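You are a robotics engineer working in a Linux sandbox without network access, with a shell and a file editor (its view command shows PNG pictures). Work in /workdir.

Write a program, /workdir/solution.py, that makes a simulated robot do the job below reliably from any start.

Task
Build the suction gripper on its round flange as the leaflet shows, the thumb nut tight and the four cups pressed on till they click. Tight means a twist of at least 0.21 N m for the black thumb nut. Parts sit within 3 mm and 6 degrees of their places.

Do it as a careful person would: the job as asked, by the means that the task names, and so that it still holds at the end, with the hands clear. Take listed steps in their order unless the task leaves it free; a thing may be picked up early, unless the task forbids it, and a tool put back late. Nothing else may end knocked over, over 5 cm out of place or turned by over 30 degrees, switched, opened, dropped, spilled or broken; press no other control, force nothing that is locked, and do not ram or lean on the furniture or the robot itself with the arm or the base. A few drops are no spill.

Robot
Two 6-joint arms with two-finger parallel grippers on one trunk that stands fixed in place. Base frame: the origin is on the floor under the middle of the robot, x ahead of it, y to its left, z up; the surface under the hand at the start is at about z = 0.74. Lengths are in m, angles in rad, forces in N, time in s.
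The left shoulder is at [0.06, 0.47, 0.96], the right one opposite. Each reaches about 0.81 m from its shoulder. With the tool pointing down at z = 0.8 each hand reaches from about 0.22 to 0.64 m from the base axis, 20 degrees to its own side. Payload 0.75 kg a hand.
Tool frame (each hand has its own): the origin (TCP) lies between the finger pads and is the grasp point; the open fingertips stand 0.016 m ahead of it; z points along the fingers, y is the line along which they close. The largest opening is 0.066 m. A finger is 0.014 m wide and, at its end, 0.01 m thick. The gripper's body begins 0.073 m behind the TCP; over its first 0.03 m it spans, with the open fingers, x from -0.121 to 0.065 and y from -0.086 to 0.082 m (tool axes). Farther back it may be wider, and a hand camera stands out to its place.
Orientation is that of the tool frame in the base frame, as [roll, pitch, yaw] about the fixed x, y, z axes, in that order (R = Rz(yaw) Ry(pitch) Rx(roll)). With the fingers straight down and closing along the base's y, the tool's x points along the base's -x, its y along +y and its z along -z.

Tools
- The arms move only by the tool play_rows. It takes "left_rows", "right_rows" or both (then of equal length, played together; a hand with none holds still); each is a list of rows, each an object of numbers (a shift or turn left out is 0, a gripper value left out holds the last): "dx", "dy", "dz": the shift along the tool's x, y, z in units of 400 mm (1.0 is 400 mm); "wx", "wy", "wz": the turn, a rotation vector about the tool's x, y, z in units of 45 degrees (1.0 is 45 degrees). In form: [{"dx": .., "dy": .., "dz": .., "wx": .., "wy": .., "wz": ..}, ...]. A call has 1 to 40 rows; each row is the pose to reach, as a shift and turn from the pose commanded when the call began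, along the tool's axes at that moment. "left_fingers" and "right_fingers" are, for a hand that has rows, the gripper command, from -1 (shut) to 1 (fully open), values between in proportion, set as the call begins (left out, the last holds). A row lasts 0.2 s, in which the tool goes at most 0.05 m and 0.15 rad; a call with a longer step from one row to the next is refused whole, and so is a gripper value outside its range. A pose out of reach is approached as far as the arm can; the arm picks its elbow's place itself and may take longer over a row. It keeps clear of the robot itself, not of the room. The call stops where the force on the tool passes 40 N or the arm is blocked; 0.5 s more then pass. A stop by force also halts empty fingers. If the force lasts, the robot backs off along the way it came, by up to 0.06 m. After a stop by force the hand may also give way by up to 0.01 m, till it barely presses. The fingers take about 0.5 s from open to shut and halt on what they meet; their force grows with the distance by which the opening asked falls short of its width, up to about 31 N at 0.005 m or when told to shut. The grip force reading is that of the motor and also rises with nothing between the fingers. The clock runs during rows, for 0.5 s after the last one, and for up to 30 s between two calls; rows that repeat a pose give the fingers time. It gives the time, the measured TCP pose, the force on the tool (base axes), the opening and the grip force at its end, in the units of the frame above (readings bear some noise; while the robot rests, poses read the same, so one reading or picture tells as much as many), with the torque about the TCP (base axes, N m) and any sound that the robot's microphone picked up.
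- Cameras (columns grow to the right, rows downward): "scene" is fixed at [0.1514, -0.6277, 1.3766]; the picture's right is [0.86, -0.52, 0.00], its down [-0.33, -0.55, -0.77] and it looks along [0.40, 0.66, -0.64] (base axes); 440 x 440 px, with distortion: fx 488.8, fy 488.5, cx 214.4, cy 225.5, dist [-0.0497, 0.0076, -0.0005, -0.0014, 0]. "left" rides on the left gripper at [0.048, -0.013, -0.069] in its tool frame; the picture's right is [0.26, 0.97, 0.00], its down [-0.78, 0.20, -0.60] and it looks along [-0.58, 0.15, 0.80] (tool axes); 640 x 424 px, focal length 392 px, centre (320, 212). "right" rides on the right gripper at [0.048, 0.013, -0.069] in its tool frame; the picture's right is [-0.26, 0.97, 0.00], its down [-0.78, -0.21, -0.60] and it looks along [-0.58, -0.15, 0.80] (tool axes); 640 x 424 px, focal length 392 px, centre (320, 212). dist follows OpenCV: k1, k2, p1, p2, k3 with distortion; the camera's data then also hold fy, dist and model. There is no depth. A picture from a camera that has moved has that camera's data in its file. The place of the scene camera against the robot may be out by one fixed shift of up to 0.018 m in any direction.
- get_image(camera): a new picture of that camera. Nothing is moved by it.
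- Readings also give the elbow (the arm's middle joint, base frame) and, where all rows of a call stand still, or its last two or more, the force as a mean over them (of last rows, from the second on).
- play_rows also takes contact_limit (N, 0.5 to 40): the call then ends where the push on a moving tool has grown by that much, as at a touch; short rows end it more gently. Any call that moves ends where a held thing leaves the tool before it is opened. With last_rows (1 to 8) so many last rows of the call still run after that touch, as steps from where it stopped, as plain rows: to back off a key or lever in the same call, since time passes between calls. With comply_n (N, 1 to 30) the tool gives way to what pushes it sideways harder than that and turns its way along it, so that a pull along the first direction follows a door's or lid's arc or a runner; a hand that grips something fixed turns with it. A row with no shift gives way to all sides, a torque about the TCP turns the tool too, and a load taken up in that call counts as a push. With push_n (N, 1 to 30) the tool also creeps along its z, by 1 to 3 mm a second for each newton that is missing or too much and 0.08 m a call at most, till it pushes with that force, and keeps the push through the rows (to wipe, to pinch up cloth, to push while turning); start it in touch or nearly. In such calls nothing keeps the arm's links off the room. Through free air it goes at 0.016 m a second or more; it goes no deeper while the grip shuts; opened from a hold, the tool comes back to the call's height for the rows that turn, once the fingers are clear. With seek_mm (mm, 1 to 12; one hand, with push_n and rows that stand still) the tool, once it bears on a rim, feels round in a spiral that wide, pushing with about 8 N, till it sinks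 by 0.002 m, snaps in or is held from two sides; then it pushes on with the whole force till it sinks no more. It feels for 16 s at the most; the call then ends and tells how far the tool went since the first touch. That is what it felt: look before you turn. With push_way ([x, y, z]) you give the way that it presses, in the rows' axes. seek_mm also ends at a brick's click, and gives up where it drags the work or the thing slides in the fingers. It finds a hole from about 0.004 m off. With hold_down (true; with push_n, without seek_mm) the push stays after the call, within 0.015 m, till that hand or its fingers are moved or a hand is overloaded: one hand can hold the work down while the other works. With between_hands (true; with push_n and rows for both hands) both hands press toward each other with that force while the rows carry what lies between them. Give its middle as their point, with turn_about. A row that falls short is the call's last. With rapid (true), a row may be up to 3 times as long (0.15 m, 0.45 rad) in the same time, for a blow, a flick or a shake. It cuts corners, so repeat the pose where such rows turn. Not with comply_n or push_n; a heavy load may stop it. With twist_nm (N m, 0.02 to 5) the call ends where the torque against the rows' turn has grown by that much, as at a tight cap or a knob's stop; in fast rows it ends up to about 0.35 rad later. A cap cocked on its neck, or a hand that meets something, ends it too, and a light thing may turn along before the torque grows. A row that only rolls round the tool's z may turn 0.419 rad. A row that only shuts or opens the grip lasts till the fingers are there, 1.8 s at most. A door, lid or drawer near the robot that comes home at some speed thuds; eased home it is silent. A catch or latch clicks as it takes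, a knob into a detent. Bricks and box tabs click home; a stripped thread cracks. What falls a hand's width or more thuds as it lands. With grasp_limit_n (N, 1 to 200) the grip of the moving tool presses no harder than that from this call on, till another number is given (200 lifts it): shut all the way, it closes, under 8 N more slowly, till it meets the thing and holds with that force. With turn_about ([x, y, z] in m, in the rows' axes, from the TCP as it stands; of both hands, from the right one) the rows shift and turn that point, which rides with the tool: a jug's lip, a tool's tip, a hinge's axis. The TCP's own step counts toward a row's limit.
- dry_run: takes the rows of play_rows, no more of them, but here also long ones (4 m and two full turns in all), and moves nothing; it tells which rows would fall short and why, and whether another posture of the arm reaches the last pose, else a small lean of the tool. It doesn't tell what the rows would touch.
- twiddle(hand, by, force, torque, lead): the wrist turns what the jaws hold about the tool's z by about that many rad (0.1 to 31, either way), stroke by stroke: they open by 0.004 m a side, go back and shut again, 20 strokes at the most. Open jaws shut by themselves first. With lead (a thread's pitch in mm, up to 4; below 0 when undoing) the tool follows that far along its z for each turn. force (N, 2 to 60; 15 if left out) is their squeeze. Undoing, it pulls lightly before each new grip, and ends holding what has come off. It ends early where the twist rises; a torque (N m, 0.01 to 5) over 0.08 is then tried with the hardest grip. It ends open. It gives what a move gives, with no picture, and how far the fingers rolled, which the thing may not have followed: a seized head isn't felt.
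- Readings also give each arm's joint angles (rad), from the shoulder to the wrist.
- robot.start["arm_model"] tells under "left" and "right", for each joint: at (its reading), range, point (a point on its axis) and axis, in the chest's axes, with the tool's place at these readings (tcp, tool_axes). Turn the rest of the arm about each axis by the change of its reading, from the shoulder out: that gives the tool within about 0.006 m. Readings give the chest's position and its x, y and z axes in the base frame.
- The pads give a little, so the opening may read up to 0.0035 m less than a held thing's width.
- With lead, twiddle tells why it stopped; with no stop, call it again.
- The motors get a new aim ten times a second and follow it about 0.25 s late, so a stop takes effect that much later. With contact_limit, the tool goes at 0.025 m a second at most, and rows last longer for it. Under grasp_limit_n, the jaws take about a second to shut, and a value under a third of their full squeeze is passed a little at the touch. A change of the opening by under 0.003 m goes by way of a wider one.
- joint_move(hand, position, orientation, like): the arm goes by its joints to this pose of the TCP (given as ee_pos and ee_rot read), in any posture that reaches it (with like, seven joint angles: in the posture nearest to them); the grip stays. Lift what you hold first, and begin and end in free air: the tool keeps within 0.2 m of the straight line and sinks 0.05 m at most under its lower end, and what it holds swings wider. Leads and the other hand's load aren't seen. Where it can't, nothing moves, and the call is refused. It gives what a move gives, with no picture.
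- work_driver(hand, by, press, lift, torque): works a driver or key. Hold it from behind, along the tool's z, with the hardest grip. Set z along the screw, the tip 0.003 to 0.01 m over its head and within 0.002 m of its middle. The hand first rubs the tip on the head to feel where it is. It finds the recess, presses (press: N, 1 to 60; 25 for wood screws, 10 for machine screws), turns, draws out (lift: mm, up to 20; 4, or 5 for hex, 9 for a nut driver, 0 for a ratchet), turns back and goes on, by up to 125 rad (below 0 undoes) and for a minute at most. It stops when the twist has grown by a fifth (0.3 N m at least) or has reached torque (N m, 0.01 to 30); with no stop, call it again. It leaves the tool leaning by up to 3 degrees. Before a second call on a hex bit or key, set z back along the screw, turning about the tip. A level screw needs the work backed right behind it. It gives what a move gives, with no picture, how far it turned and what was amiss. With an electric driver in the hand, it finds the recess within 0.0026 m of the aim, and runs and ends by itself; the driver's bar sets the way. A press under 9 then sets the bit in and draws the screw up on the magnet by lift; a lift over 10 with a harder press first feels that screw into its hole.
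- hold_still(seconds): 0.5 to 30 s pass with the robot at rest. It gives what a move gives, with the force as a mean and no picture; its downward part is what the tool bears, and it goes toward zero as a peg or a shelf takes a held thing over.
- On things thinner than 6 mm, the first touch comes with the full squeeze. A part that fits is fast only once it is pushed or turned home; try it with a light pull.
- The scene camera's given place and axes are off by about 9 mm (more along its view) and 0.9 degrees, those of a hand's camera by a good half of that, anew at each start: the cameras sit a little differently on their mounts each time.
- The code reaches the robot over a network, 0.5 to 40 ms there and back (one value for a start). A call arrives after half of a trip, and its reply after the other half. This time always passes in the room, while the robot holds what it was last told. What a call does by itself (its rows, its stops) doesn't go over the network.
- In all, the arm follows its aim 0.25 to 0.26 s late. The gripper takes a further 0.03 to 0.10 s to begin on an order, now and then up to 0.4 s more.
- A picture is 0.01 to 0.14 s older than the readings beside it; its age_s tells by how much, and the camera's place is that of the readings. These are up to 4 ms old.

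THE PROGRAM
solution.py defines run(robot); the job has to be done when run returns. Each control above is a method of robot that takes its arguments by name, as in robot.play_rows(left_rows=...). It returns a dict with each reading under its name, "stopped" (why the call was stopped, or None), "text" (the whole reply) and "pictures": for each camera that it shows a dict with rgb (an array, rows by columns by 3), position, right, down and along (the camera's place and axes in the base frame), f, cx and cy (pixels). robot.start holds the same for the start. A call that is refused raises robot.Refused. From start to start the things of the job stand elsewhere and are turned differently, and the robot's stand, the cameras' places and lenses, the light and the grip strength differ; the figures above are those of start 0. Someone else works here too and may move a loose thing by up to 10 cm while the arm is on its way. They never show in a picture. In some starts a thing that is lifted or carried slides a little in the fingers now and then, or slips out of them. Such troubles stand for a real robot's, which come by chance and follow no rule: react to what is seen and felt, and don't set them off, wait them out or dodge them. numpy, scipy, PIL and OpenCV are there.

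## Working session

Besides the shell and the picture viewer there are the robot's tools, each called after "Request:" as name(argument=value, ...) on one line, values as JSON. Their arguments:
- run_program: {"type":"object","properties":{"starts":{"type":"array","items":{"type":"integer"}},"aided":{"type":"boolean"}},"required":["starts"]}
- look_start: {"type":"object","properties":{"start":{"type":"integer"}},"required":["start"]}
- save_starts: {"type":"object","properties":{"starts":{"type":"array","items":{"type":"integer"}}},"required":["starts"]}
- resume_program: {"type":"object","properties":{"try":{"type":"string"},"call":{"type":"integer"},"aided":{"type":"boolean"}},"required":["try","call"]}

Start 0 reads:
t: 0.0
left_ee_pos: [0.345, 0.2374, 1.0311]
left_ee_rot: [3.136, -0.007, 3.14]
left_ft_force: [-0.2, -0.2, -0.1]
left_wrist_torque: [0.0, 0.0, 0.0]
left_gripper_width: 0.0663
left_grip_force: 0.1
left_joint angles: [0.684, 0.037, 0.0, 1.623, 0.0, 1.491, 0.682]
left_elbow: [0.1168, 0.4254, 1.2545]
right_ee_pos: [0.3441, -0.0833, 1.0054]
right_ee_rot: [-3.131, -0.007, -3.142]
right_ft_force: [-0.2, -0.3, 0.0]
right_wrist_torque: [0.01, -0.01, 0.0]
right_gripper_width: 0.0662
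right_grip_force: 0.1
right_joint angles: [0.937, 0.443, 0.0, 1.127, 0.0, 1.583, 0.937]
right_elbow: [0.1672, -0.3243, 1.2015]
chest position: [-0.0, 0.0001, 0.96]
chest axes: [[1.0, -0.0004, 0.0], [0.0004, 1.0, 0.0], [0.0, 0.0, 1.0]]
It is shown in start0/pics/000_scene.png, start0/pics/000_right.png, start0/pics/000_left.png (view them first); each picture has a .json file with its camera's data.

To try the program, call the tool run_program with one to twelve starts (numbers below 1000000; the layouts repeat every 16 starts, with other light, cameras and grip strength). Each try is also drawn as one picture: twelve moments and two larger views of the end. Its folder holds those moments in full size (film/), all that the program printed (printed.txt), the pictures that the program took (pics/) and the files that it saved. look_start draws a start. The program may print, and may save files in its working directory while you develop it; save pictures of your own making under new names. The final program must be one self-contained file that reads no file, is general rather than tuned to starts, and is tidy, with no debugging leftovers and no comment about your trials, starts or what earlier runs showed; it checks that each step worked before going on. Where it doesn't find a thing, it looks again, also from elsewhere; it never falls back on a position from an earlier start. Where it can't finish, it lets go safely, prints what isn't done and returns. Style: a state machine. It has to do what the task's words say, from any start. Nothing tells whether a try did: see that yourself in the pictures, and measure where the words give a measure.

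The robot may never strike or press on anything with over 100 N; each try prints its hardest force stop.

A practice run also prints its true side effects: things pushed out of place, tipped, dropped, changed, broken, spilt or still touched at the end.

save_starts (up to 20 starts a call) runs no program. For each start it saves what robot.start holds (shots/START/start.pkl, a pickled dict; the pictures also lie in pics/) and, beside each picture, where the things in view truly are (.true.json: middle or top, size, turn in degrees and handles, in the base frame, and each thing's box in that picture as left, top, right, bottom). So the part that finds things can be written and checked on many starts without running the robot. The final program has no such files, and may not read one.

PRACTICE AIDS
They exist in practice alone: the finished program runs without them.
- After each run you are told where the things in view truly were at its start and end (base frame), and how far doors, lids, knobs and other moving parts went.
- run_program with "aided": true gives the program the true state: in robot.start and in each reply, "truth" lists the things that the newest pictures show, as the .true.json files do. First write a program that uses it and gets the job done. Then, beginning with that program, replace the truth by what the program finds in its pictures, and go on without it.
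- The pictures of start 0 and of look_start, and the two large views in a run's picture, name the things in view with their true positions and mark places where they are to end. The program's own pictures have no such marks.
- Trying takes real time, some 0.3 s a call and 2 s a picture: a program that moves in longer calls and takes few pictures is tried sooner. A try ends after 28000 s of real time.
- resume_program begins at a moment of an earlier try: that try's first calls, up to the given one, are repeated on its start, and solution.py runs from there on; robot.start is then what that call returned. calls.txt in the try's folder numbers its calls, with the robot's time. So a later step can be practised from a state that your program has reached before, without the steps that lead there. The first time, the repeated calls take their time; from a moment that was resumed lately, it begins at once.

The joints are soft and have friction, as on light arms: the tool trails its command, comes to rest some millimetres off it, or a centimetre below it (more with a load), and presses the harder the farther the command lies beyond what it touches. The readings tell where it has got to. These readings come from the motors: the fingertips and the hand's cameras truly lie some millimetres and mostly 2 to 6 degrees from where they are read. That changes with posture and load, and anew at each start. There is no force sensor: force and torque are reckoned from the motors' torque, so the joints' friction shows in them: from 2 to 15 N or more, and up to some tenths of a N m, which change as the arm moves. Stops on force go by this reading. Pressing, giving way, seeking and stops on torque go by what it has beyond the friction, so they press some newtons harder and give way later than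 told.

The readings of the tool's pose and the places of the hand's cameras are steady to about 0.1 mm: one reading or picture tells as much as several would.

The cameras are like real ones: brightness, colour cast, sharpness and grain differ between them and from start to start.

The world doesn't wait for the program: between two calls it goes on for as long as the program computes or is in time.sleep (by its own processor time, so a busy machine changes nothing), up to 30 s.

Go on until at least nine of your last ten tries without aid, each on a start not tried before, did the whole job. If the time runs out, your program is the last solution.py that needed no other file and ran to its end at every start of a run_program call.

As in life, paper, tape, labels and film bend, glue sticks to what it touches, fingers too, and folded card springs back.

```bash
cd /workdir; ls -laR . | head -50; cat start0/pics/*.json; nproc; free -g; python3 --version
```

```text
.:
total 16
drwxr-xr-x  4 agent agent 4096 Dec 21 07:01 .
drwxr-xr-x 22 root  root  4096 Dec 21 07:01 ..
drwxr-xr-x  2 agent agent 4096 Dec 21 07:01 pics
drwxr-xr-x  3 agent agent 4096 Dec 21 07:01 start0

./pics:
total 8
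drwxr-xr-x 2 agent agent 4096 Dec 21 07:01 .
drwxr-xr-x 4 agent agent 4096 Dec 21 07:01 ..

./start0:
total 12
drwxr-xr-x 3 agent agent 4096 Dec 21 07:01 .
drwxr-xr-x 4 agent agent 4096 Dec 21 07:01 ..
drwxr-xr-x 2 agent agent 4096 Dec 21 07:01 pics

./start0/pics:
total 984
drwxr-xr-x 2 agent agent   4096 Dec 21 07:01 .
drwxr-xr-x 3 agent agent   4096 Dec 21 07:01 ..
-rw-r--r-- 1 agent agent    198 Jan  1  1970 000_left.json
-rw-r--r-- 1 agent agent 336318 Jan  1  1970 000_left.png
-rw-r--r-- 1 agent agent    200 Jan  1  1970 000_right.json
-rw-r--r-- 1 agent agent 350171 Jan  1  1970 000_right.png
-rw-r--r-- 1 agent agent    278 Jan  1  1970 000_scene.json
-rw-r--r-- 1 agent agent 293618 Jan  1  1970 000_scene.png
{"position": [0.2978, 0.2241, 1.1013], "right": [-0.2541, 0.9672, 0.0067], "down": [0.7787, 0.2005, 0.5945], "along": [0.5737, 0.1563, -0.8041], "f": 392.3, "cx": 320.0, "cy": 212.0, "age_s": 0.022}{"position": [0.2967, -0.0697, 1.0745], "right": [0.2559, 0.9666, -0.0122], "down": [0.7791, -0.1988, 0.5946], "along": [0.5723, -0.1616, -0.8039], "f": 392.3, "cx": 320.0, "cy": 212.0, "age_s": 0.04}{"position": [0.1514, -0.6277, 1.3766], "right": [0.8572, -0.515, 0.0], "down": [-0.3278, -0.5456, -0.7713], "along": [0.3972, 0.6611, -0.6365], "f": 488.8, "cx": 214.4, "cy": 225.5, "fy": 488.5, "dist": [-0.0497, 0.0076, -0.0005, -0.0014, 0], "model": "radial", "age_s": 0.104}2
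               total        used        free      shared  buff/cache   available
Mem:               3           0           3           0           0           3
Swap:              0           0           0
Python 3.13.15
```

View /workdir/start0/pics/000_scene.png

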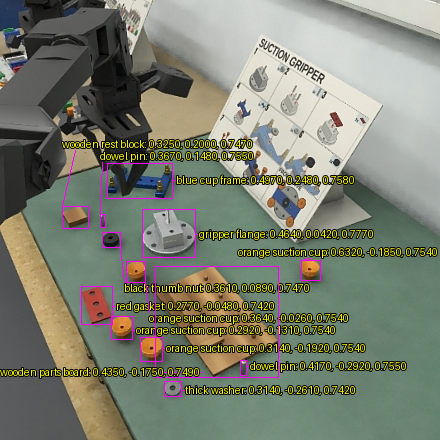

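View /workdir/start0/pics/000_right.png

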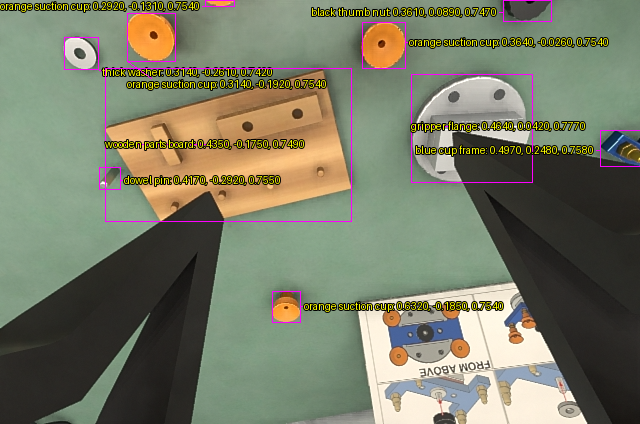

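View /workdir/start0/pics/000_left.png

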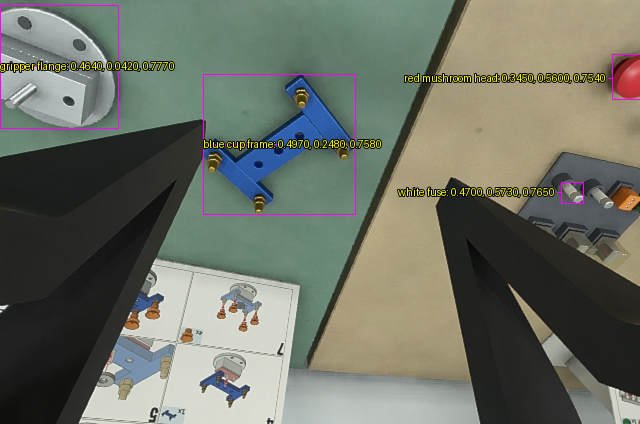

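Request:
save_starts(starts=[0,1,2,3,4,5,6,7,8,9,10,11,12,13,14,15])

```text
shots/0: start.pkl, pics/000_scene.true.json, pics/000_right.true.json, pics/000_left.true.json
shots/1: start.pkl, pics/000_scene.true.json, pics/000_right.true.json, pics/000_left.true.json
shots/2: start.pkl, pics/000_scene.true.json, pics/000_right.true.json, pics/000_left.true.json
shots/3: start.pkl, pics/000_scene.true.json, pics/000_right.true.json, pics/000_left.true.json
shots/4: start.pkl, pics/000_scene.true.json, pics/000_right.true.json, pics/000_left.true.json
shots/5: start.pkl, pics/000_scene.true.json, pics/000_right.true.json, pics/000_left.true.json
shots/6: start.pkl, pics/000_scene.true.json, pics/000_right.true.json, pics/000_left.true.json
shots/7: start.pkl, pics/000_scene.true.json, pics/000_right.true.json, pics/000_left.true.json
shots/8: start.pkl, pics/000_scene.true.json, pics/000_right.true.json, pics/000_left.true.json
shots/9: start.pkl, pics/000_scene.true.json, pics/000_right.true.json, pics/000_left.true.json
shots/10: start.pkl, pics/000_scene.true.json, pics/000_right.true.json, pics/000_left.true.json
shots/11: start.pkl, pics/000_scene.true.json, pics/000_right.true.json, pics/000_left.true.json
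shots/12: start.pkl, pics/000_scene.true.json, pics/000_right.true.json, pics/000_left.true.json
shots/13: start.pkl, pics/000_scene.true.json, pics/000_right.true.json, pics/000_left.true.json
shots/14: start.pkl, pics/000_scene.true.json, pics/000_right.true.json, pics/000_left.true.json
shots/15: start.pkl, pics/000_scene.true.json, pics/000_right.true.json, pics/000_left.true.json
```

```bash
cd /workdir; ls -R shots | head -40; ls pics | head; cat shots/0/*.true.json shots/0/pics/*.true.json 2>/dev/null
```

```text
shots:
0
1
10
11
12
13
14
15
2
3
4
5
6
7
8
9

shots/0:
pics
start.pkl

shots/0/pics:
000_left.json
000_left.png
000_left.true.json
000_right.json
000_right.png
000_right.true.json
000_scene.json
000_scene.png
000_scene.true.json

shots/1:
pics
start.pkl

shots/1/pics:
000_left.json
000_left.png
{"time_s": 0.0, "things": [{"name": "gripper flange", "centre": [0.464, 0.042, 0.777], "size": [0.104, 0.104, 0.074], "yaw": -102.0, "tilt": 0, "foot_top_z": [0.74, 0.814], "box": [0, 5, 118, 128]}, {"name": "dowel pin", "centre": [0.417, -0.292, 0.755], "size": [0.008, 0.008, 0.03], "yaw": -21.0, "tilt": 0, "foot_top_z": [0.74, 0.77]}, {"name": "dowel pin", "centre": [0.367, 0.148, 0.755], "size": [0.008, 0.008, 0.03], "yaw": -88.0, "tilt": 0, "foot_top_z": [0.74, 0.77]}, {"name": "red gasket", "centre": [0.277, -0.048, 0.742], "size": [0.076, 0.034, 0.004], "yaw": 83.0, "tilt": 0, "foot_top_z": [0.74, 0.744]}, {"name": "blue cup frame", "centre": [0.497, 0.248, 0.758], "size": [0.13, 0.092, 0.036], "yaw": 140.0, "tilt": 0, "foot_top_z": [0.74, 0.776], "box": [203, 74, 355, 214]}, {"name": "thick washer", "centre": [0.314, -0.261, 0.742], "size": [0.024, 0.024, 0.004], "yaw": 4.0, "tilt": 0, "foot_top_z": [0.74, 0.744]}, {"name": "black thumb nut", "centre": [0.361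, 0.089, 0.747], "size": [0.032, 0.032, 0.015], "yaw": 141.0, "tilt": 0, "foot_top_z": [0.74, 0.755]}, {"name": "orange suction cup", "centre": [0.292, -0.131, 0.754], "size": [0.033, 0.033, 0.027], "yaw": 72.0, "tilt": 0, "foot_top_z": [0.74, 0.767]}, {"name": "orange suction cup", "centre": [0.632, -0.185, 0.754], "size": [0.033, 0.033, 0.027], "yaw": 180.0, "tilt": 0, "foot_top_z": [0.74, 0.767]}, {"name": "orange suction cup", "centre": [0.314, -0.192, 0.754], "size": [0.033, 0.033, 0.027], "yaw": -63.0, "tilt": 0, "foot_top_z": [0.74, 0.767]}, {"name": "orange suction cup", "centre": [0.364, -0.026, 0.754], "size": [0.033, 0.033, 0.027], "yaw": -50.0, "tilt": 0, "foot_top_z": [0.74, 0.767]}, {"name": "wooden rest block", "centre": [0.325, 0.2, 0.747], "size": [0.044, 0.04, 0.014], "yaw": -90.0, "tilt": 0, "foot_top_z": [0.74, 0.754]}, {"name": "wooden parts board", "centre": [0.435, -0.175, 0.749], "size": [0.2, 0.12, 0.018], "yaw": -90.0, "tilt": 0, "foot_top_z": [0.74, 0.758]}, {"name": "red mushroom head", "centre": [0.345, 0.56, 0.754], "size": [0.04, 0.04, 0.028], "yaw": -90.0, "tilt": 0, "foot_top_z": [0.74, 0.768], "box": [612, 54, 640, 99]}, {"name": "white fuse", "centre": [0.47, 0.573, 0.765], "size": [0.01, 0.01, 0.038], "yaw": -90.0, "tilt": 0, "foot_top_z": [0.746, 0.784], "box": [561, 182, 583, 203]}]}{"time_s": 0.0, "things": [{"name": "gripper flange", "centre": [0.464, 0.042, 0.777], "size": [0.104, 0.104, 0.074], "yaw": -102.0, "tilt": 0, "foot_top_z": [0.74, 0.814], "box": [411, 74, 532, 182]}, {"name": "dowel pin", "centre": [0.417, -0.292, 0.755], "size": [0.008, 0.008, 0.03], "yaw": -21.0, "tilt": 0, "foot_top_z": [0.74, 0.77], "box": [99, 167, 120, 189]}, {"name": "dowel pin", "centre": [0.367, 0.148, 0.755], "size": [0.008, 0.008, 0.03], "yaw":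 -88.0, "tilt": 0, "foot_top_z": [0.74, 0.77]}, {"name": "red gasket", "centre": [0.277, -0.048, 0.742], "size": [0.076, 0.034, 0.004], "yaw": 83.0, "tilt": 0, "foot_top_z": [0.74, 0.744]}, {"name": "blue cup frame", "centre": [0.497, 0.248, 0.758], "size": [0.13, 0.092, 0.036], "yaw": 140.0, "tilt": 0, "foot_top_z": [0.74, 0.776], "box": [600, 130, 640, 166]}, {"name": "thick washer", "centre": [0.314, -0.261, 0.742], "size": [0.024, 0.024, 0.004], "yaw": 4.0, "tilt": 0, "foot_top_z": [0.74, 0.744], "box": [64, 37, 98, 69]}, {"name": "black thumb nut", "centre": [0.361, 0.089, 0.747], "size": [0.032, 0.032, 0.015], "yaw": 141.0, "tilt": 0, "foot_top_z": [0.74, 0.755], "box": [503, 0, 551, 21]}, {"name": "orange suction cup", "centre": [0.292, -0.131, 0.754], "size": [0.033, 0.033, 0.027], "yaw": 72.0, "tilt": 0, "foot_top_z": [0.74, 0.767], "box": [205, 0, 234, 6]}, {"name": "orange suction cup", "centre": [0.632, -0.185, 0.754], "size": [0.033, 0.033, 0.027], "yaw": 180.0, "tilt": 0, "foot_top_z": [0.74, 0.767], "box": [272, 291, 300, 322]}, {"name": "orange suction cup", "centre": [0.314, -0.192, 0.754], "size": [0.033, 0.033, 0.027], "yaw": -63.0, "tilt": 0, "foot_top_z": [0.74, 0.767], "box": [127, 13, 175, 61]}, {"name": "orange suction cup", "centre": [0.364, -0.026, 0.754], "size": [0.033, 0.033, 0.027], "yaw": -50.0, "tilt": 0, "foot_top_z": [0.74, 0.767], "box": [362, 22, 405, 68]}, {"name": "wooden rest block", "centre": [0.325, 0.2, 0.747], "size": [0.044, 0.04, 0.014], "yaw": -90.0, "tilt": 0, "foot_top_z": [0.74, 0.754]}, {"name": "wooden parts board", "centre": [0.435, -0.175, 0.749], "size": [0.2, 0.12, 0.018], "yaw": -90.0, "tilt": 0, "foot_top_z": [0.74, 0.758], "box": [105, 68, 351, 221]}, {"name": "red mushroom head", "centre": [0.345, 0.56, 0.754], "size":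 [0.04, 0.04, 0.028], "yaw": -90.0, "tilt": 0, "foot_top_z": [0.74, 0.768]}, {"name": "white fuse", "centre": [0.47, 0.573, 0.765], "size": [0.01, 0.01, 0.038], "yaw": -90.0, "tilt": 0, "foot_top_z": [0.746, 0.784]}]}{"time_s": 0.0, "things": [{"name": "gripper flange", "centre": [0.464, 0.042, 0.777], "size": [0.104, 0.104, 0.074], "yaw": -102.0, "tilt": 0, "foot_top_z": [0.74, 0.814], "box": [142, 209, 195, 257]}, {"name": "dowel pin", "centre": [0.417, -0.292, 0.755], "size": [0.008, 0.008, 0.03], "yaw": -21.0, "tilt": 0, "foot_top_z": [0.74, 0.77], "box": [240, 360, 246, 375]}, {"name": "dowel pin", "centre": [0.367, 0.148, 0.755], "size": [0.008, 0.008, 0.03], "yaw": -88.0, "tilt": 0, "foot_top_z": [0.74, 0.77], "box": [100, 214, 105, 227]}, {"name": "red gasket", "centre": [0.277, -0.048, 0.742], "size": [0.076, 0.034, 0.004], "yaw": 83.0, "tilt": 0, "foot_top_z": [0.74, 0.744], "box": [81, 286, 112, 324]}, {"name": "blue cup frame", "centre": [0.497, 0.248, 0.758], "size": [0.13, 0.092, 0.036], "yaw": 140.0, "tilt": 0, "foot_top_z": [0.74, 0.776], "box": [107, 163, 172, 198]}, {"name": "thick washer", "centre": [0.314, -0.261, 0.742], "size": [0.024, 0.024, 0.004], "yaw": 4.0, "tilt": 0, "foot_top_z": [0.74, 0.744], "box": [164, 381, 181, 396]}, {"name": "black thumb nut", "centre": [0.361, 0.089, 0.747], "size": [0.032, 0.032, 0.015], "yaw": 141.0, "tilt": 0, "foot_top_z": [0.74, 0.755], "box": [102, 232, 120, 247]}, {"name": "orange suction cup", "centre": [0.292, -0.131, 0.754], "size": [0.033, 0.033, 0.027], "yaw": 72.0, "tilt": 0, "foot_top_z": [0.74, 0.767], "box": [111, 316, 132, 339]}, {"name": "orange suction cup", "centre": [0.632, -0.185, 0.754], "size": [0.033, 0.033, 0.027], "yaw": 180.0, "tilt": 0, "foot_top_z": [0.74, 0.767], "box": [301, 260, 320,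 280]}, {"name": "orange suction cup", "centre": [0.314, -0.192, 0.754], "size": [0.033, 0.033, 0.027], "yaw": -63.0, "tilt": 0, "foot_top_z": [0.74, 0.767], "box": [140, 337, 162, 361]}, {"name": "orange suction cup", "centre": [0.364, -0.026, 0.754], "size": [0.033, 0.033, 0.027], "yaw": -50.0, "tilt": 0, "foot_top_z": [0.74, 0.767], "box": [126, 261, 145, 282]}, {"name": "wooden rest block", "centre": [0.325, 0.2, 0.747], "size": [0.044, 0.04, 0.014], "yaw": -90.0, "tilt": 0, "foot_top_z": [0.74, 0.754], "box": [62, 206, 88, 228]}, {"name": "wooden parts board", "centre": [0.435, -0.175, 0.749], "size": [0.2, 0.12, 0.018], "yaw": -90.0, "tilt": 0, "foot_top_z": [0.74, 0.758], "box": [155, 266, 278, 377]}, {"name": "red mushroom head", "centre": [0.345, 0.56, 0.754], "size": [0.04, 0.04, 0.028], "yaw": -90.0, "tilt": 0, "foot_top_z": [0.74, 0.768]}, {"name": "white fuse", "centre": [0.47, 0.573, 0.765], "size": [0.01, 0.01, 0.038], "yaw": -90.0, "tilt": 0, "foot_top_z": [0.746, 0.784]}]}
```

```bash
cd /workdir; cat > show.py <<'E'
import pickle,json,numpy as np
from PIL import Image
s=pickle.load(open('shots/0/start.pkl','rb'))
for k,v in s.items():
    if k=='pictures':
        for c,p in v.items(): print(c,{a:(b.shape if a=='rgb' else b) for a,b in p.items()})
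    else: print(k,':',v)
ims=[Image.open(f'shots/{i}/pics/000_scene.png').convert('RGB') for i in range(16)]
print([i.size for i in ims])
W=Image.new('RGB',(440*4,440*4))
for i,im in enumerate(ims): W.paste(im,(440*(i%4),440*(i//4)))
W.save('pics/all_scene.png')
E
python3 show.py
```

```text
stopped : None
text : t: 0.0
left_ee_pos: [0.345, 0.2374, 1.0311]
left_ee_rot: [3.136, -0.007, 3.14]
left_ft_force: [-0.2, -0.2, -0.1]
left_wrist_torque: [0.0, 0.0, 0.0]
left_gripper_width: 0.0663
left_grip_force: 0.1
left_joint angles: [0.684, 0.037, 0.0, 1.623, 0.0, 1.491, 0.682]
left_elbow: [0.1168, 0.4254, 1.2545]
right_ee_pos: [0.3441, -0.0833, 1.0054]
right_ee_rot: [-3.131, -0.007, -3.142]
right_ft_force: [-0.2, -0.3, 0.0]
right_wrist_torque: [0.01, -0.01, 0.0]
right_gripper_width: 0.0662
right_grip_force: 0.1
right_joint angles: [0.937, 0.443, 0.0, 1.127, 0.0, 1.583, 0.937]
right_elbow: [0.1672, -0.3243, 1.2015]
chest position: [-0.0, 0.0001, 0.96]
chest axes: [[1.0, -0.0004, 0.0], [0.0004, 1.0, 0.0], [0.0, 0.0, 1.0]]
t : 0.0
left_ee_pos : [0.345, 0.2374, 1.0311]
left_ee_rot : [3.136, -0.007, 3.14]
left_ft_force : [-0.2, -0.2, -0.1]
left_wrist_torque : [0.0, 0.0, 0.0]
left_gripper_width : 0.0663
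left_grip_force : 0.1
left_joint angles : [0.684, 0.037, 0.0, 1.623, 0.0, 1.491, 0.682]
left_elbow : [0.1168, 0.4254, 1.2545]
right_ee_pos : [0.3441, -0.0833, 1.0054]
right_ee_rot : [-3.131, -0.007, -3.142]
right_ft_force : [-0.2, -0.3, 0.0]
right_wrist_torque : [0.01, -0.01, 0.0]
right_gripper_width : 0.0662
right_grip_force : 0.1
right_joint angles : [0.937, 0.443, 0.0, 1.127, 0.0, 1.583, 0.937]
right_elbow : [0.1672, -0.3243, 1.2015]
chest position : [-0.0, 0.0001, 0.96]
chest axes : [[1.0, -0.0004, 0.0], [0.0004, 1.0, 0.0], [0.0, 0.0, 1.0]]
scene {'position': array([ 0.1514, -0.6277,  1.3766]), 'right': array([ 0.8572, -0.515 ,  0.    ]), 'down': array([-0.3278, -0.5456, -0.7713]), 'along': array([ 0.3972,  0.6611, -0.6365]), 'f': 488.8, 'cx': 214.4, 'cy': 225.5, 'fy': 488.5, 'dist': array([-0.0497,  0.0076, -0.0005, -0.0014,  0.    ]), 'model': 'radial', 'age_s': 0.104, 'rgb': (440, 440, 3)}
right {'position': array([ 0.2967, -0.0697,  1.0745]), 'right': array([ 0.2559,  0.9666, -0.0122]), 'down': array([ 0.7791, -0.1988,  0.5946]), 'along': array([ 0.5723, -0.1616, -0.8039]), 'f': 392.3, 'cx': 320.0, 'cy': 212.0, 'age_s': 0.04, 'rgb': (424, 640, 3)}
left {'position': array([0.2978, 0.2241, 1.1013]), 'right': array([-0.2541,  0.9672,  0.0067]), 'down': array([0.7787, 0.2005, 0.5945]), 'along': array([ 0.5737,  0.1563, -0.8041]), 'f': 392.3, 'cx': 320.0, 'cy': 212.0, 'age_s': 0.022, 'rgb': (424, 640, 3)}
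arm_model : {'left': {'at': [0.68504, 0.037, 0.0, 1.62246, -0.00035, 1.49138, 0.68225], 'range': [[-3.05433, 3.05433], [-1.81514, 1.22173], [0.0, 0.0], [0.03491, 3.10669], [-3.05433, 3.05433], [-1.8326, 2.19911], [-3.05433, 3.05433]], 'point': [[0.06, 0.47, -0.048], [0.06, 0.47, 0.0], [0.06, 0.47, 0.0], [0.1147, 0.4253, 0.2976], [0.2689, 0.2993, 0.2799], [0.3461, 0.2363, 0.271], [0.3453, 0.2369, 0.1663]], 'axis': [[0.0, 0.0, -1.0], [0.6327, 0.7744, 0.0], [0.0, 0.0, 0.0], [0.6327, 0.7744, 0.0], [-0.7714, 0.6302, 0.0885], [0.6327, 0.7744, 0.0003], [0.0069, -0.006, 1.0]], 'slides': [False, False, False, False, False, False, False], 'tcp': [0.3448, 0.2375, 0.0713], 'tool_axes': [[-1.0, 0.002, 0.0061], [0.002, 1.0, 0.006], [-0.0061, 0.006, -1.0]]}, 'right': {'at': [0.93742, 0.44366, 0.0, 1.12801, 0.0, 1.58336, 0.93637], 'range': [[-3.05433, 3.05433], [-1.81514, 1.22173], [0.0, 0.0], [0.03491, 3.10669], [-3.05433, 3.05433], [-1.8326, 2.19911], [-3.05433, 3.05433]], 'point': [[0.06, -0.47, -0.0481], [0.06, -0.47, 0.0], [0.06, -0.47, 0.0], [0.1681, -0.3228, 0.2454], [0.2864, -0.1616, 0.2452], [0.3456, -0.081, 0.2451], [0.3448, -0.0822, 0.1404]], 'axis': [[0.0, 0.0, 1.0], [-0.806, 0.5919, 0.0], [0.0, 0.0, 0.0], [-0.806, 0.5919, 0.0], [0.5919, 0.806, -0.0009], [-0.806, 0.5919, 0.0], [-0.008, -0.0109, -0.9999]], 'slides': [False, False, False, False, False, False, False], 'tcp': [0.3441, -0.0832, 0.0454], 'tool_axes': [[-1.0, -0.0001, 0.0072], [-0.0002, 0.9999, -0.0109], [-0.0072, -0.0109, -0.9999]]}}
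[(440, 440), (440, 440), (440, 440), (440, 440), (440, 440), (440, 440), (440, 440), (440, 440), (440, 440), (440, 440), (440, 440), (440, 440), (440, 440), (440, 440), (440, 440), (440, 440)]
```

View /workdir/pics/all_scene.png

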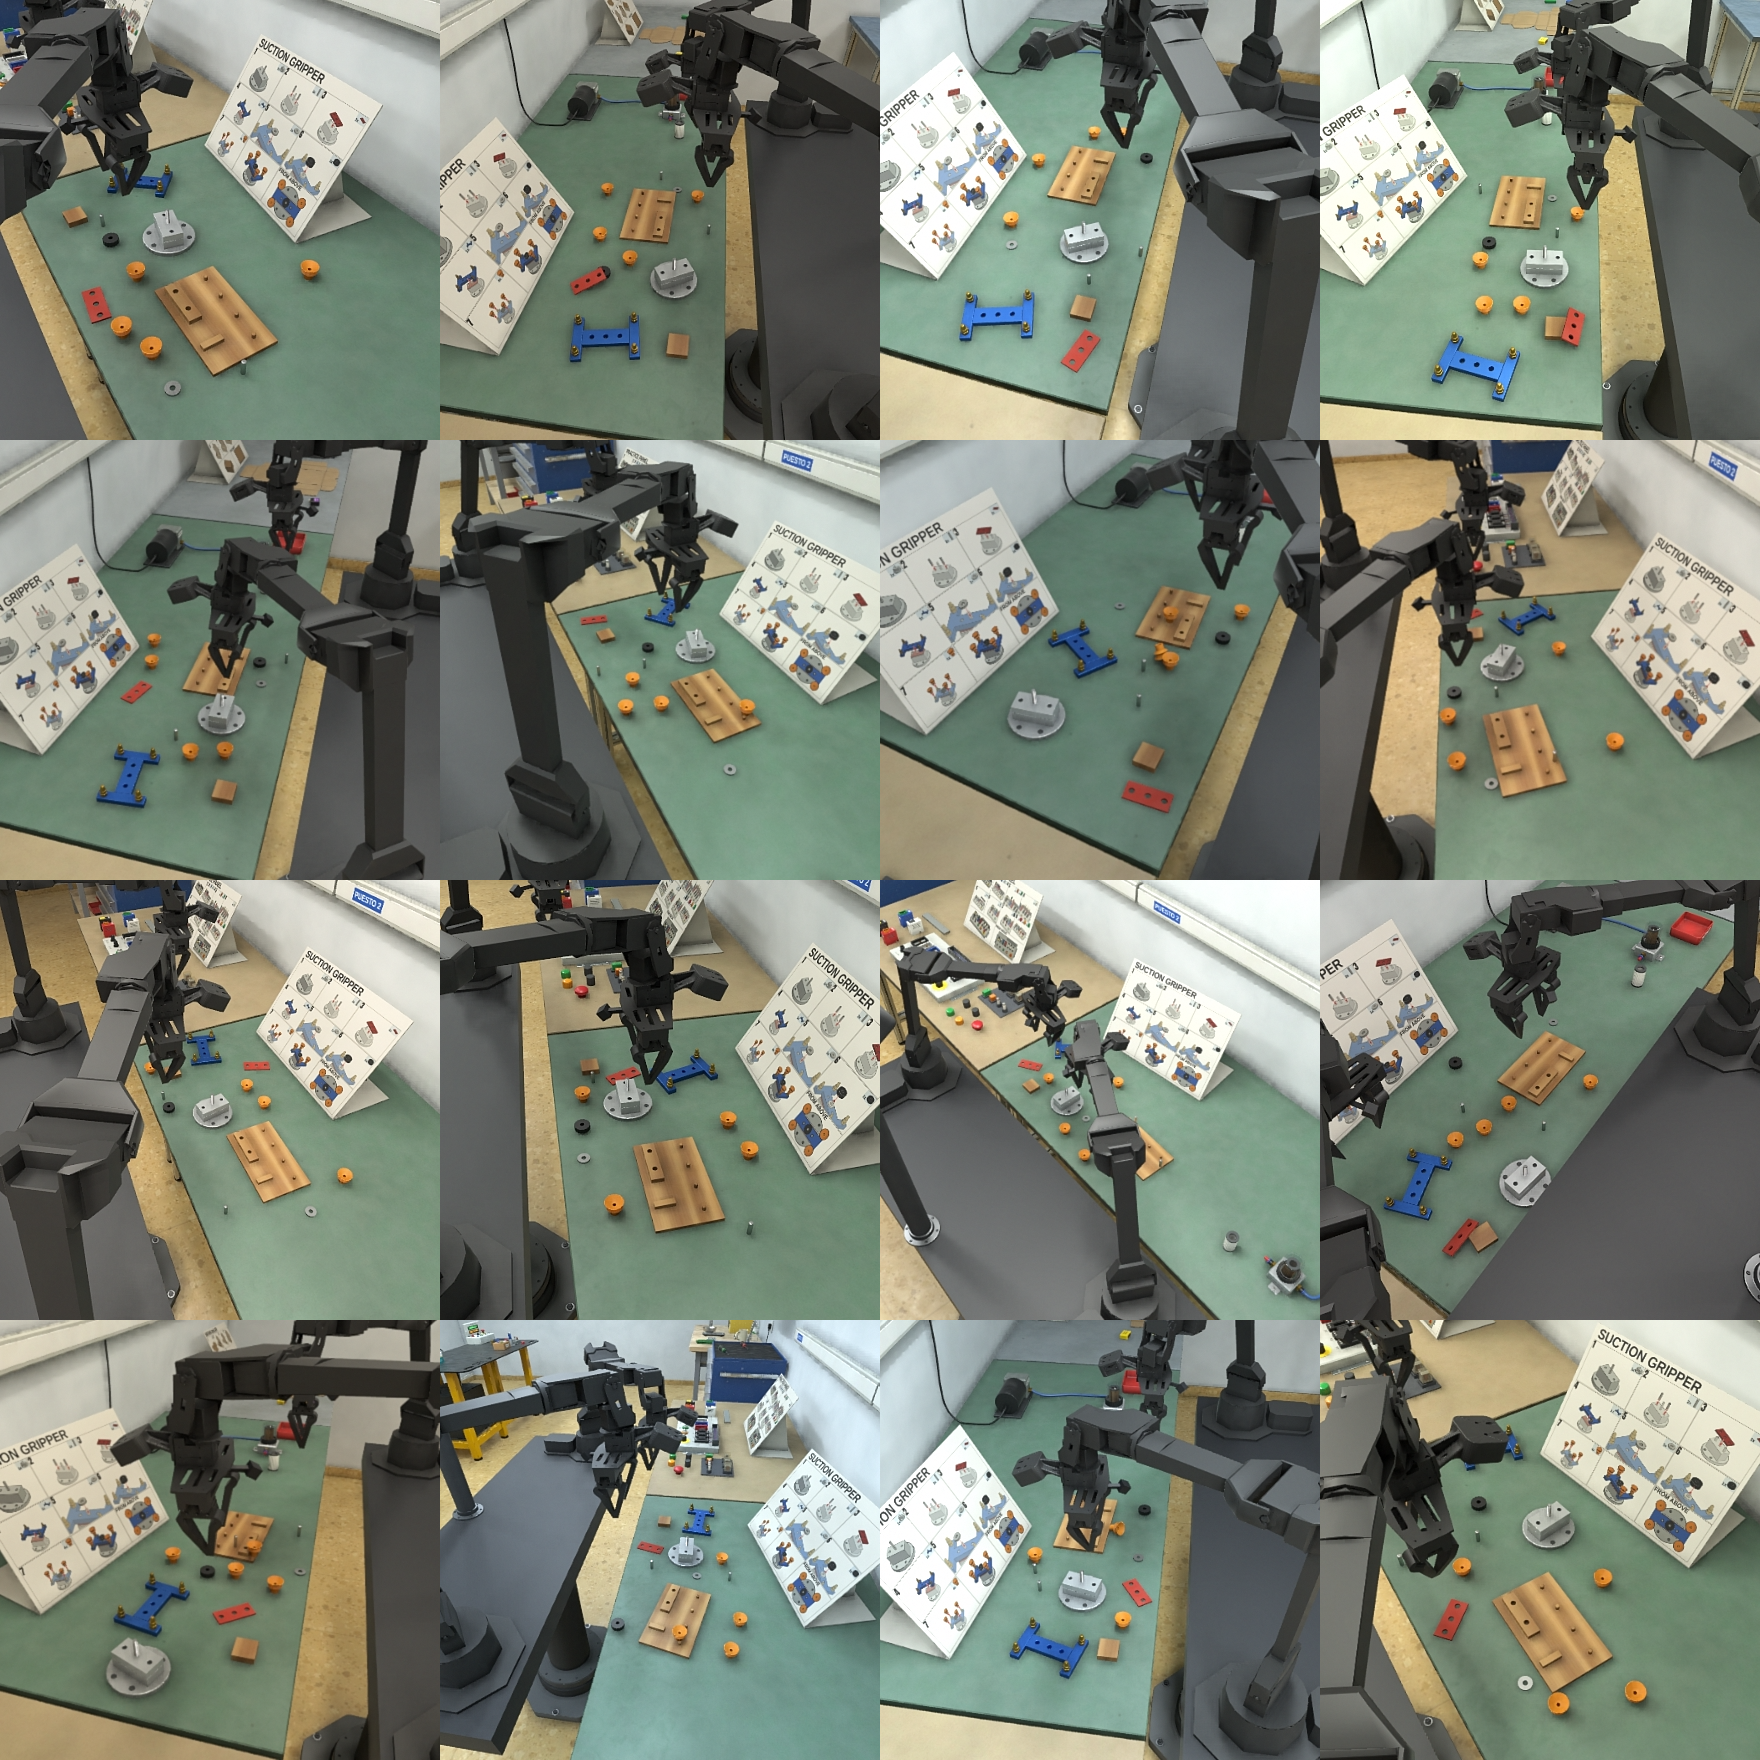

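```bash
cd /workdir; cat > show.py <<'E'
import pickle,json,numpy as np
for i in range(16):
    s=pickle.load(open(f'shots/{i}/start.pkl','rb'))
    t=json.load(open(f'shots/{i}/pics/000_scene.true.json'))
    print('==',i,'L',s['left_ee_pos'],'R',s['right_ee_pos'],s['chest position'], 'sh',s['arm_model']['left']['point'][1])
    for th in t['things']:
        if th['name'] in('red mushroom head','white fuse'):continue
        print('  ',th['name'][:18].ljust(18),th['centre'],th['yaw'],'tilt',th['tilt'] if th['tilt'] else '',th['foot_top_z'] if th['tilt'] or th['foot_top_z'][0]!=0.74 else '', {k:v for k,v in th.items() if k not in('name','centre','size','yaw','tilt','foot_top_z','box')} or '')
E
python3 show.py
```

```text
== 0 L [0.345, 0.2374, 1.0311] R [0.3441, -0.0833, 1.0054] [-0.0, 0.0001, 0.96] sh [0.06, 0.47, 0.0]
   gripper flange     [0.464, 0.042, 0.777] -102.0 tilt   
   dowel pin          [0.417, -0.292, 0.755] -21.0 tilt   
   dowel pin          [0.367, 0.148, 0.755] -88.0 tilt   
   red gasket         [0.277, -0.048, 0.742] 83.0 tilt   
   blue cup frame     [0.497, 0.248, 0.758] 140.0 tilt   
   thick washer       [0.314, -0.261, 0.742] 4.0 tilt   
   black thumb nut    [0.361, 0.089, 0.747] 141.0 tilt   
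   orange suction cup [0.292, -0.131, 0.754] 72.0 tilt   
   orange suction cup [0.632, -0.185, 0.754] 180.0 tilt   
   orange suction cup [0.314, -0.192, 0.754] -63.0 tilt   
   orange suction cup [0.364, -0.026, 0.754] -50.0 tilt   
   wooden rest block  [0.325, 0.2, 0.747] -90.0 tilt   
   wooden parts board [0.435, -0.175, 0.749] -90.0 tilt   
== 1 L [0.3015, 0.187, 1.0801] R [0.3291, -0.1302, 1.0073] [-0.0001, 0.0, 0.96] sh [0.06, 0.47, 0.0]
   gripper flange     [0.35, 0.138, 0.777] -151.0 tilt   
   dowel pin          [0.28, -0.025, 0.755] 33.0 tilt   
   dowel pin          [0.425, -0.236, 0.755] -7.0 tilt   
   red gasket         [0.534, 0.171, 0.751] 33.0 tilt 14 [0.74, 0.763] 
   blue cup frame     [0.465, 0.301, 0.758] -169.0 tilt   
   thick washer       [0.372, -0.191, 0.742] 148.0 tilt   
   black thumb nut    [0.507, 0.142, 0.747] -157.0 tilt   
   orange suction cup [0.314, -0.148, 0.754] 121.0 tilt   
   orange suction cup [0.54, 0.031, 0.754] 135.0 tilt   
   orange suction cup [0.454, 0.099, 0.754] 86.0 tilt   
   orange suction cup [0.563, -0.147, 0.754] 167.0 tilt   
   wooden parts board [0.435, -0.075, 0.749] -90.0 tilt   
   wooden rest block  [0.325, 0.3, 0.747] -90.0 tilt   
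   new element        [0.395, -0.49, 0.767] -90.0 tilt   
== 2 L [0.2781, 0.0822, 1.085] R [0.3282, -0.1321, 0.9976] [0.0001, -0.0001, 0.9599] sh [0.06, 0.47, 0.0]
   gripper flange     [0.368, 0.046, 0.777] 32.0 tilt   
   dowel pin          [0.247, 0.043, 0.755] -23.0 tilt   
   dowel pin          [0.332, 0.138, 0.755] 18.0 tilt   
   red gasket         [0.306, 0.281, 0.742] 72.0 tilt   
   blue cup frame     [0.473, 0.257, 0.758] 18.0 tilt   
   thick washer       [0.518, 0.087, 0.742] -165.0 tilt   
   black thumb nut    [0.293, -0.271, 0.747] -96.0 tilt   
   orange suction cup [0.372, -0.347, 0.754] -77.0 tilt   
   orange suction cup [0.449, -0.332, 0.754] 84.0 tilt   
   orange suction cup [0.553, -0.181, 0.754] 131.0 tilt   
   orange suction cup [0.54, 0.03, 0.754] -111.0 tilt   
   wooden parts board [0.435, -0.175, 0.749] -90.0 tilt   
   wooden rest block  [0.325, 0.2, 0.747] -90.0 tilt   
   gripper leaflet    [0.708, -0.004, 0.873] -94.0 tilt   
== 3 L [0.3386, 0.1046, 1.0486] R [0.3683, -0.1981, 0.9955] [0.0, -0.0001, 0.9601] sh [0.06, 0.47, 0.0]
   gripper flange     [0.404, 0.001, 0.777] -177.0 tilt   
   dowel pin          [0.382, -0.104, 0.755] -137.0 tilt   
   dowel pin          [0.589, -0.25, 0.755] 22.0 tilt   
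   red gasket         [0.338, 0.144, 0.751] -100.0 tilt 22 [0.74, 0.762] 
   blue cup frame     [0.503, 0.241, 0.758] -11.0 tilt   
   thick washer       [0.402, -0.246, 0.742] 174.0 tilt   
   black thumb nut    [0.533, -0.062, 0.747] 109.0 tilt   
   orange suction cup [0.439, 0.111, 0.754] -55.0 tilt   
   orange suction cup [0.541, 0.001, 0.754] -153.0 tilt   
   orange suction cup [0.511, 0.118, 0.754] 31.0 tilt   
   orange suction cup [0.338, -0.172, 0.754] -159.0 tilt   
   wooden parts board [0.485, -0.225, 0.749] -90.0 tilt   
   wooden rest block  [0.371, 0.15, 0.747] -88.0 tilt   
== 4 L [0.3316, 0.1244, 1.0064] R [0.3019, -0.1863, 1.079] [-0.0, -0.0001, 0.9601] sh [0.06, 0.47, 0.0]
   gripper flange     [0.382, -0.002, 0.777] -90.0 tilt   
   dowel pin          [0.278, -0.249, 0.755] 175.0 tilt   
   dowel pin          [0.46, 0.083, 0.755] 147.0 tilt   
   red gasket         [0.596, -0.042, 0.742] 72.0 tilt   
   blue cup frame     [0.513, 0.212, 0.758] 95.0 tilt   
   thick washer       [0.322, -0.148, 0.742] 133.0 tilt   
   black thumb nut    [0.34, -0.222, 0.747] -171.0 tilt   
   orange suction cup [0.414, 0.126, 0.754] -110.0 tilt   
   orange suction cup [0.594, -0.143, 0.754] -93.0 tilt   
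   orange suction cup [0.348, 0.104, 0.754] 27.0 tilt   
   orange suction cup [0.62, -0.233, 0.754] -93.0 tilt   
   wooden rest block  [0.325, 0.2, 0.747] -90.0 tilt   
   wooden parts board [0.435, -0.175, 0.749] -90.0 tilt   
== 5 L [0.3394, 0.1031, 1.0388] R [0.3578, -0.2177, 1.0332] [-0.0001, -0.0, 0.96] sh [0.06, 0.47, 0.0]
   gripper flange     [0.518, -0.06, 0.777] -108.0 tilt   
   dowel pin          [0.256, -0.041, 0.755] -92.0 tilt   
   dowel pin          [0.369, -0.063, 0.755] -111.0 tilt   
   red gasket         [0.323, 0.197, 0.742] -13.0 tilt   
   blue cup frame     [0.539, 0.142, 0.758] 38.0 tilt   
   thick washer       [0.392, -0.414, 0.742] 61.0 tilt   
   black thumb nut    [0.407, 0.0, 0.747] -123.0 tilt   
   orange suction cup [0.503, -0.308, 0.762] -83.0 tilt  [0.748, 0.775] 
   orange suction cup [0.268, -0.187, 0.754] -127.0 tilt   
   orange suction cup [0.343, -0.21, 0.754] -124.0 tilt   
   orange suction cup [0.318, -0.109, 0.754] 148.0 tilt   
   wooden rest block  [0.325, 0.1, 0.747] -90.0 tilt   
   wooden parts board [0.459, -0.245, 0.749] -90.0 tilt   
== 6 L [0.2754, 0.0907, 1.0709] R [0.4057, -0.2341, 1.0128] [-0.0001, -0.0001, 0.96] sh [0.06, 0.47, 0.0]
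   gripper flange     [0.541, 0.206, 0.777] 13.0 tilt   
   dowel pin          [0.389, 0.094, 0.755] -127.0 tilt   
   dowel pin          [0.419, 0.003, 0.755] 134.0 tilt   
   red gasket         [0.297, 0.267, 0.742] 6.0 tilt   
   blue cup frame     [0.554, 0.009, 0.758] -31.0 tilt   
   thick washer       [0.553, -0.172, 0.742] 5.0 tilt   
   black thumb nut    [0.305, -0.158, 0.747] 154.0 tilt   
   orange suction cup [0.428, -0.164, 0.762] 93.0 tilt  [0.748, 0.775] 
   orange suction cup [0.293, -0.255, 0.754] -33.0 tilt   
   orange suction cup [0.376, -0.031, 0.754] 60.0 tilt   
   orange suction cup [0.404, -0.048, 0.76] 4.0 tilt 147 [0.737, 0.784] 
   wooden parts board [0.426, -0.193, 0.749] -85.0 tilt   
   wooden rest block  [0.325, 0.2, 0.747] -90.0 tilt   
   new element        [0.395, -0.59, 0.767] -90.0 tilt   
== 7 L [0.3959, 0.2894, 0.9952] R [0.353, -0.0162, 0.9602] [-0.0001, 0.0, 0.9598] sh [0.06, 0.47, 0.0]
   gripper flange     [0.435, 0.165, 0.777] -120.0 tilt   
   dowel pin          [0.414, 0.071, 0.755] 80.0 tilt   
   dowel pin          [0.508, -0.124, 0.763] -15.0 tilt  [0.748, 0.778] 
   red gasket         [0.361, 0.396, 0.742] 30.0 tilt   
   blue cup frame     [0.52, 0.355, 0.758] -149.0 tilt   
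   thick washer       [0.386, -0.153, 0.742] 45.0 tilt   
   black thumb nut    [0.32, 0.089, 0.747] 102.0 tilt   
   orange suction cup [0.63, -0.106, 0.754] 20.0 tilt   
   orange suction cup [0.309, 0.01, 0.754] 72.0 tilt   
   orange suction cup [0.326, -0.106, 0.754] -36.0 tilt   
   orange suction cup [0.577, 0.196, 0.754] 129.0 tilt   
   wooden parts board [0.451, -0.078, 0.749] -83.0 tilt   
   wooden rest block  [0.375, 0.3, 0.747] -90.0 tilt   
== 8 L [0.4115, 0.2809, 1.0506] R [0.2845, -0.0562, 1.0505] [-0.0001, 0.0001, 0.9599] sh [0.06, 0.47, 0.0]
   gripper flange     [0.423, 0.058, 0.777] -171.0 tilt   
   dowel pin          [0.341, -0.214, 0.755] -119.0 tilt   
   dowel pin          [0.32, 0.161, 0.755] 102.0 tilt   
   red gasket         [0.617, 0.185, 0.742] 159.0 tilt   
   blue cup frame     [0.497, 0.314, 0.758] -103.0 tilt   
   thick washer       [0.509, -0.282, 0.742] -63.0 tilt   
   black thumb nut    [0.322, 0.117, 0.747] -120.0 tilt   
   orange suction cup [0.318, 0.281, 0.754] -162.0 tilt   
   orange suction cup [0.618, -0.244, 0.754] 179.0 tilt   
   orange suction cup [0.558, 0.028, 0.754] -70.0 tilt   
   orange suction cup [0.544, 0.105, 0.754] -20.0 tilt   
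   wooden rest block  [0.375, 0.25, 0.747] -90.0 tilt   
   wooden parts board [0.485, -0.125, 0.749] -90.0 tilt   
== 9 L [0.2803, 0.0753, 1.0763] R [0.3839, -0.2549, 1.0009] [0.0, -0.0, 0.9601] sh [0.06, 0.47, 0.0]
   gripper flange     [0.389, -0.047, 0.777] -91.0 tilt   
   dowel pin          [0.526, -0.408, 0.755] 162.0 tilt   
   dowel pin          [0.326, 0.048, 0.755] -141.0 tilt   
   red gasket         [0.397, 0.056, 0.742] -160.0 tilt   
   blue cup frame     [0.533, 0.03, 0.758] -165.0 tilt   
   thick washer       [0.279, -0.183, 0.742] -116.0 tilt   
   black thumb nut    [0.286, -0.102, 0.747] 81.0 tilt   
   orange suction cup [0.297, -0.011, 0.754] -141.0 tilt   
   orange suction cup [0.575, -0.155, 0.754] 12.0 tilt   
   orange suction cup [0.317, -0.316, 0.754] -43.0 tilt   
   orange suction cup [0.586, -0.245, 0.754] 120.0 tilt   
   wooden parts board [0.435, -0.275, 0.749] -90.0 tilt   
   wooden rest block  [0.325, 0.1, 0.747] -90.0 tilt   
   gripper leaflet    [0.78, -0.106, 0.873] -91.0 tilt   
== 10 L [0.3088, 0.1732, 1.0637] R [0.2857, -0.0506, 1.0472] [0.0001, 0.0, 0.9599] sh [0.06, 0.47, 0.0]
   gripper flange     [0.372, 0.171, 0.777] -179.0 tilt   
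   dowel pin          [0.481, -0.029, 0.763] -157.0 tilt  [0.748, 0.778] 
   dowel pin          [0.428, -0.194, 0.763] -172.0 tilt  [0.748, 0.778] 
   red gasket         [0.381, 0.386, 0.742] -58.0 tilt   
   blue cup frame     [0.543, 0.352, 0.758] 141.0 tilt   
   thick washer       [0.379, 0.084, 0.742] 113.0 tilt   
   black thumb nut    [0.292, -0.178, 0.747] -37.0 tilt   
   orange suction cup [0.384, 0.283, 0.754] 175.0 tilt   
   orange suction cup [0.28, -0.032, 0.754] 71.0 tilt   
   orange suction cup [0.297, 0.082, 0.754] 14.0 tilt   
   orange suction cup [0.545, 0.125, 0.754] -74.0 tilt   
   wooden parts board [0.421, -0.099, 0.749] -91.0 tilt   
   wooden rest block  [0.325, 0.3, 0.747] -90.0 tilt   
== 11 L [0.4153, 0.2259, 0.9937] R [0.3391, -0.1007, 1.0118] [0.0001, 0.0001, 0.9598] sh [0.06, 0.47, 0.0]
   gripper flange     [0.239, 0.049, 0.777] 83.0 tilt   
   dowel pin          [0.282, -0.079, 0.755] 68.0 tilt   
   dowel pin          [0.454, -0.015, 0.755] 128.0 tilt   
   red gasket         [0.27, 0.209, 0.752] -90.0 tilt 38 [0.74, 0.764] 
   blue cup frame     [0.409, 0.174, 0.758] -69.0 tilt   
   thick washer       [0.449, -0.367, 0.742] 28.0 tilt   
   black thumb nut    [0.557, -0.108, 0.747] -29.0 tilt   
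   orange suction cup [0.262, -0.238, 0.754] -46.0 tilt   
   orange suction cup [0.376, -0.08, 0.754] -46.0 tilt   
   orange suction cup [0.409, 0.059, 0.754] -171.0 tilt   
   orange suction cup [0.381, 0.001, 0.754] 171.0 tilt   
   wooden parts board [0.385, -0.225, 0.749] -90.0 tilt   
   wooden rest block  [0.238, 0.185, 0.747] -110.0 tilt   
   clear relay        [0.495, 0.535, 0.766] -90.0 tilt  [0.746, 0.787] 
   gripper leaflet    [0.716, 0.014, 0.873] -89.0 tilt   
   clear relay        [0.495, 0.585, 0.766] -90.0 tilt  [0.746, 0.787] 
== 12 L [0.4212, 0.305, 1.0116] R [0.3441, -0.0844, 1.0172] [-0.0001, 0.0, 0.96] sh [0.06, 0.47, 0.0]
   gripper flange     [0.534, 0.337, 0.777] 159.0 tilt   
   dowel pin          [0.325, -0.157, 0.755] -13.0 tilt   
   dowel pin          [0.461, -0.059, 0.763] -41.0 tilt  [0.748, 0.778] 
   red gasket         [0.415, 0.157, 0.742] 38.0 tilt   
   blue cup frame     [0.569, 0.182, 0.758] 80.0 tilt   
   thick washer       [0.307, -0.009, 0.742] -151.0 tilt   
   black thumb nut    [0.496, 0.051, 0.747] -100.0 tilt   
   orange suction cup [0.351, 0.067, 0.754] -96.0 tilt   
   orange suction cup [0.437, 0.042, 0.754] -35.0 tilt   
   orange suction cup [0.582, 0.023, 0.754] -101.0 tilt   
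   orange suction cup [0.414, -0.04, 0.762] 67.0 tilt  [0.748, 0.775] 
   wooden rest block  [0.375, 0.25, 0.747] -90.0 tilt   
   wooden parts board [0.462, -0.12, 0.749] -95.0 tilt   
== 13 L [0.3488, 0.0618, 1.0108] R [0.3271, -0.2605, 1.0764] [-0.0, -0.0003, 0.9601] sh [0.06, 0.47, 0.0]
   gripper flange     [0.455, -0.01, 0.777] -90.0 tilt   
   dowel pin          [0.362, -0.074, 0.755] -78.0 tilt   
   dowel pin          [0.579, -0.095, 0.755] -23.0 tilt   
   red gasket         [0.347, 0.014, 0.742] -15.0 tilt   
   blue cup frame     [0.489, 0.165, 0.758] 84.0 tilt   
   thick washer       [0.49, -0.09, 0.742] -93.0 tilt   
   black thumb nut    [0.309, -0.287, 0.747] -99.0 tilt   
   orange suction cup [0.559, -0.027, 0.754] -152.0 tilt   
   orange suction cup [0.457, -0.306, 0.762] -41.0 tilt  [0.748, 0.775] 
   orange suction cup [0.572, -0.332, 0.754] -98.0 tilt   
   orange suction cup [0.596, -0.244, 0.754] -129.0 tilt   
   wooden rest block  [0.375, 0.15, 0.747] -90.0 tilt   
   wooden parts board [0.447, -0.243, 0.749] -104.0 tilt   
== 14 L [0.3575, 0.2872, 1.0467] R [0.2813, -0.0698, 1.0548] [-0.0, -0.0001, 0.9601] sh [0.06, 0.47, 0.0]
   gripper flange     [0.402, 0.155, 0.777] -12.0 tilt   
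   dowel pin          [0.496, 0.157, 0.755] -103.0 tilt   
   dowel pin          [0.519, 0.106, 0.755] -121.0 tilt   
   red gasket         [0.285, 0.134, 0.742] -55.0 tilt   
   blue cup frame     [0.442, 0.313, 0.758] -15.0 tilt   
   thick washer       [0.292, 0.025, 0.742] -159.0 tilt   
   black thumb nut    [0.293, -0.143, 0.747] -124.0 tilt   
   orange suction cup [0.305, 0.23, 0.754] 77.0 tilt   
   orange suction cup [0.355, -0.06, 0.753] 34.0 tilt 70 [0.727, 0.778] 
   orange suction cup [0.498, -0.261, 0.754] 136.0 tilt   
   orange suction cup [0.527, 0.066, 0.754] 6.0 tilt   
   wooden rest block  [0.325, 0.3, 0.747] -90.0 tilt   
   wooden parts board [0.431, -0.08, 0.749] -93.0 tilt   
   gripper leaflet    [0.692, 0.143, 0.873] -99.0 tilt   
== 15 L [0.3546, 0.2228, 1.0725] R [0.2675, -0.1117, 1.0691] [0.0003, 0.0, 0.96] sh [0.06, 0.47, 0.0]
   gripper flange     [0.552, 0.065, 0.777] -172.0 tilt   
   dowel pin          [0.269, 0.136, 0.755] -31.0 tilt   
   dowel pin          [0.42, 0.112, 0.755] -50.0 tilt   
   red gasket         [0.297, -0.019, 0.742] -140.0 tilt   
   blue cup frame     [0.563, 0.327, 0.758] 166.0 tilt   
   thick washer       [0.347, -0.187, 0.742] 158.0 tilt   
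   black thumb nut    [0.463, 0.191, 0.747] -109.0 tilt   
   orange suction cup [0.369, -0.249, 0.754] 161.0 tilt   
   orange suction cup [0.566, -0.096, 0.754] -100.0 tilt   
   orange suction cup [0.36, 0.058, 0.754] 77.0 tilt   
   orange suction cup [0.482, -0.297, 0.754] -180.0 tilt   
   wooden rest block  [0.325, 0.25, 0.747] -90.0 tilt   
   wooden parts board [0.435, -0.125, 0.749] -90.0 tilt   
```

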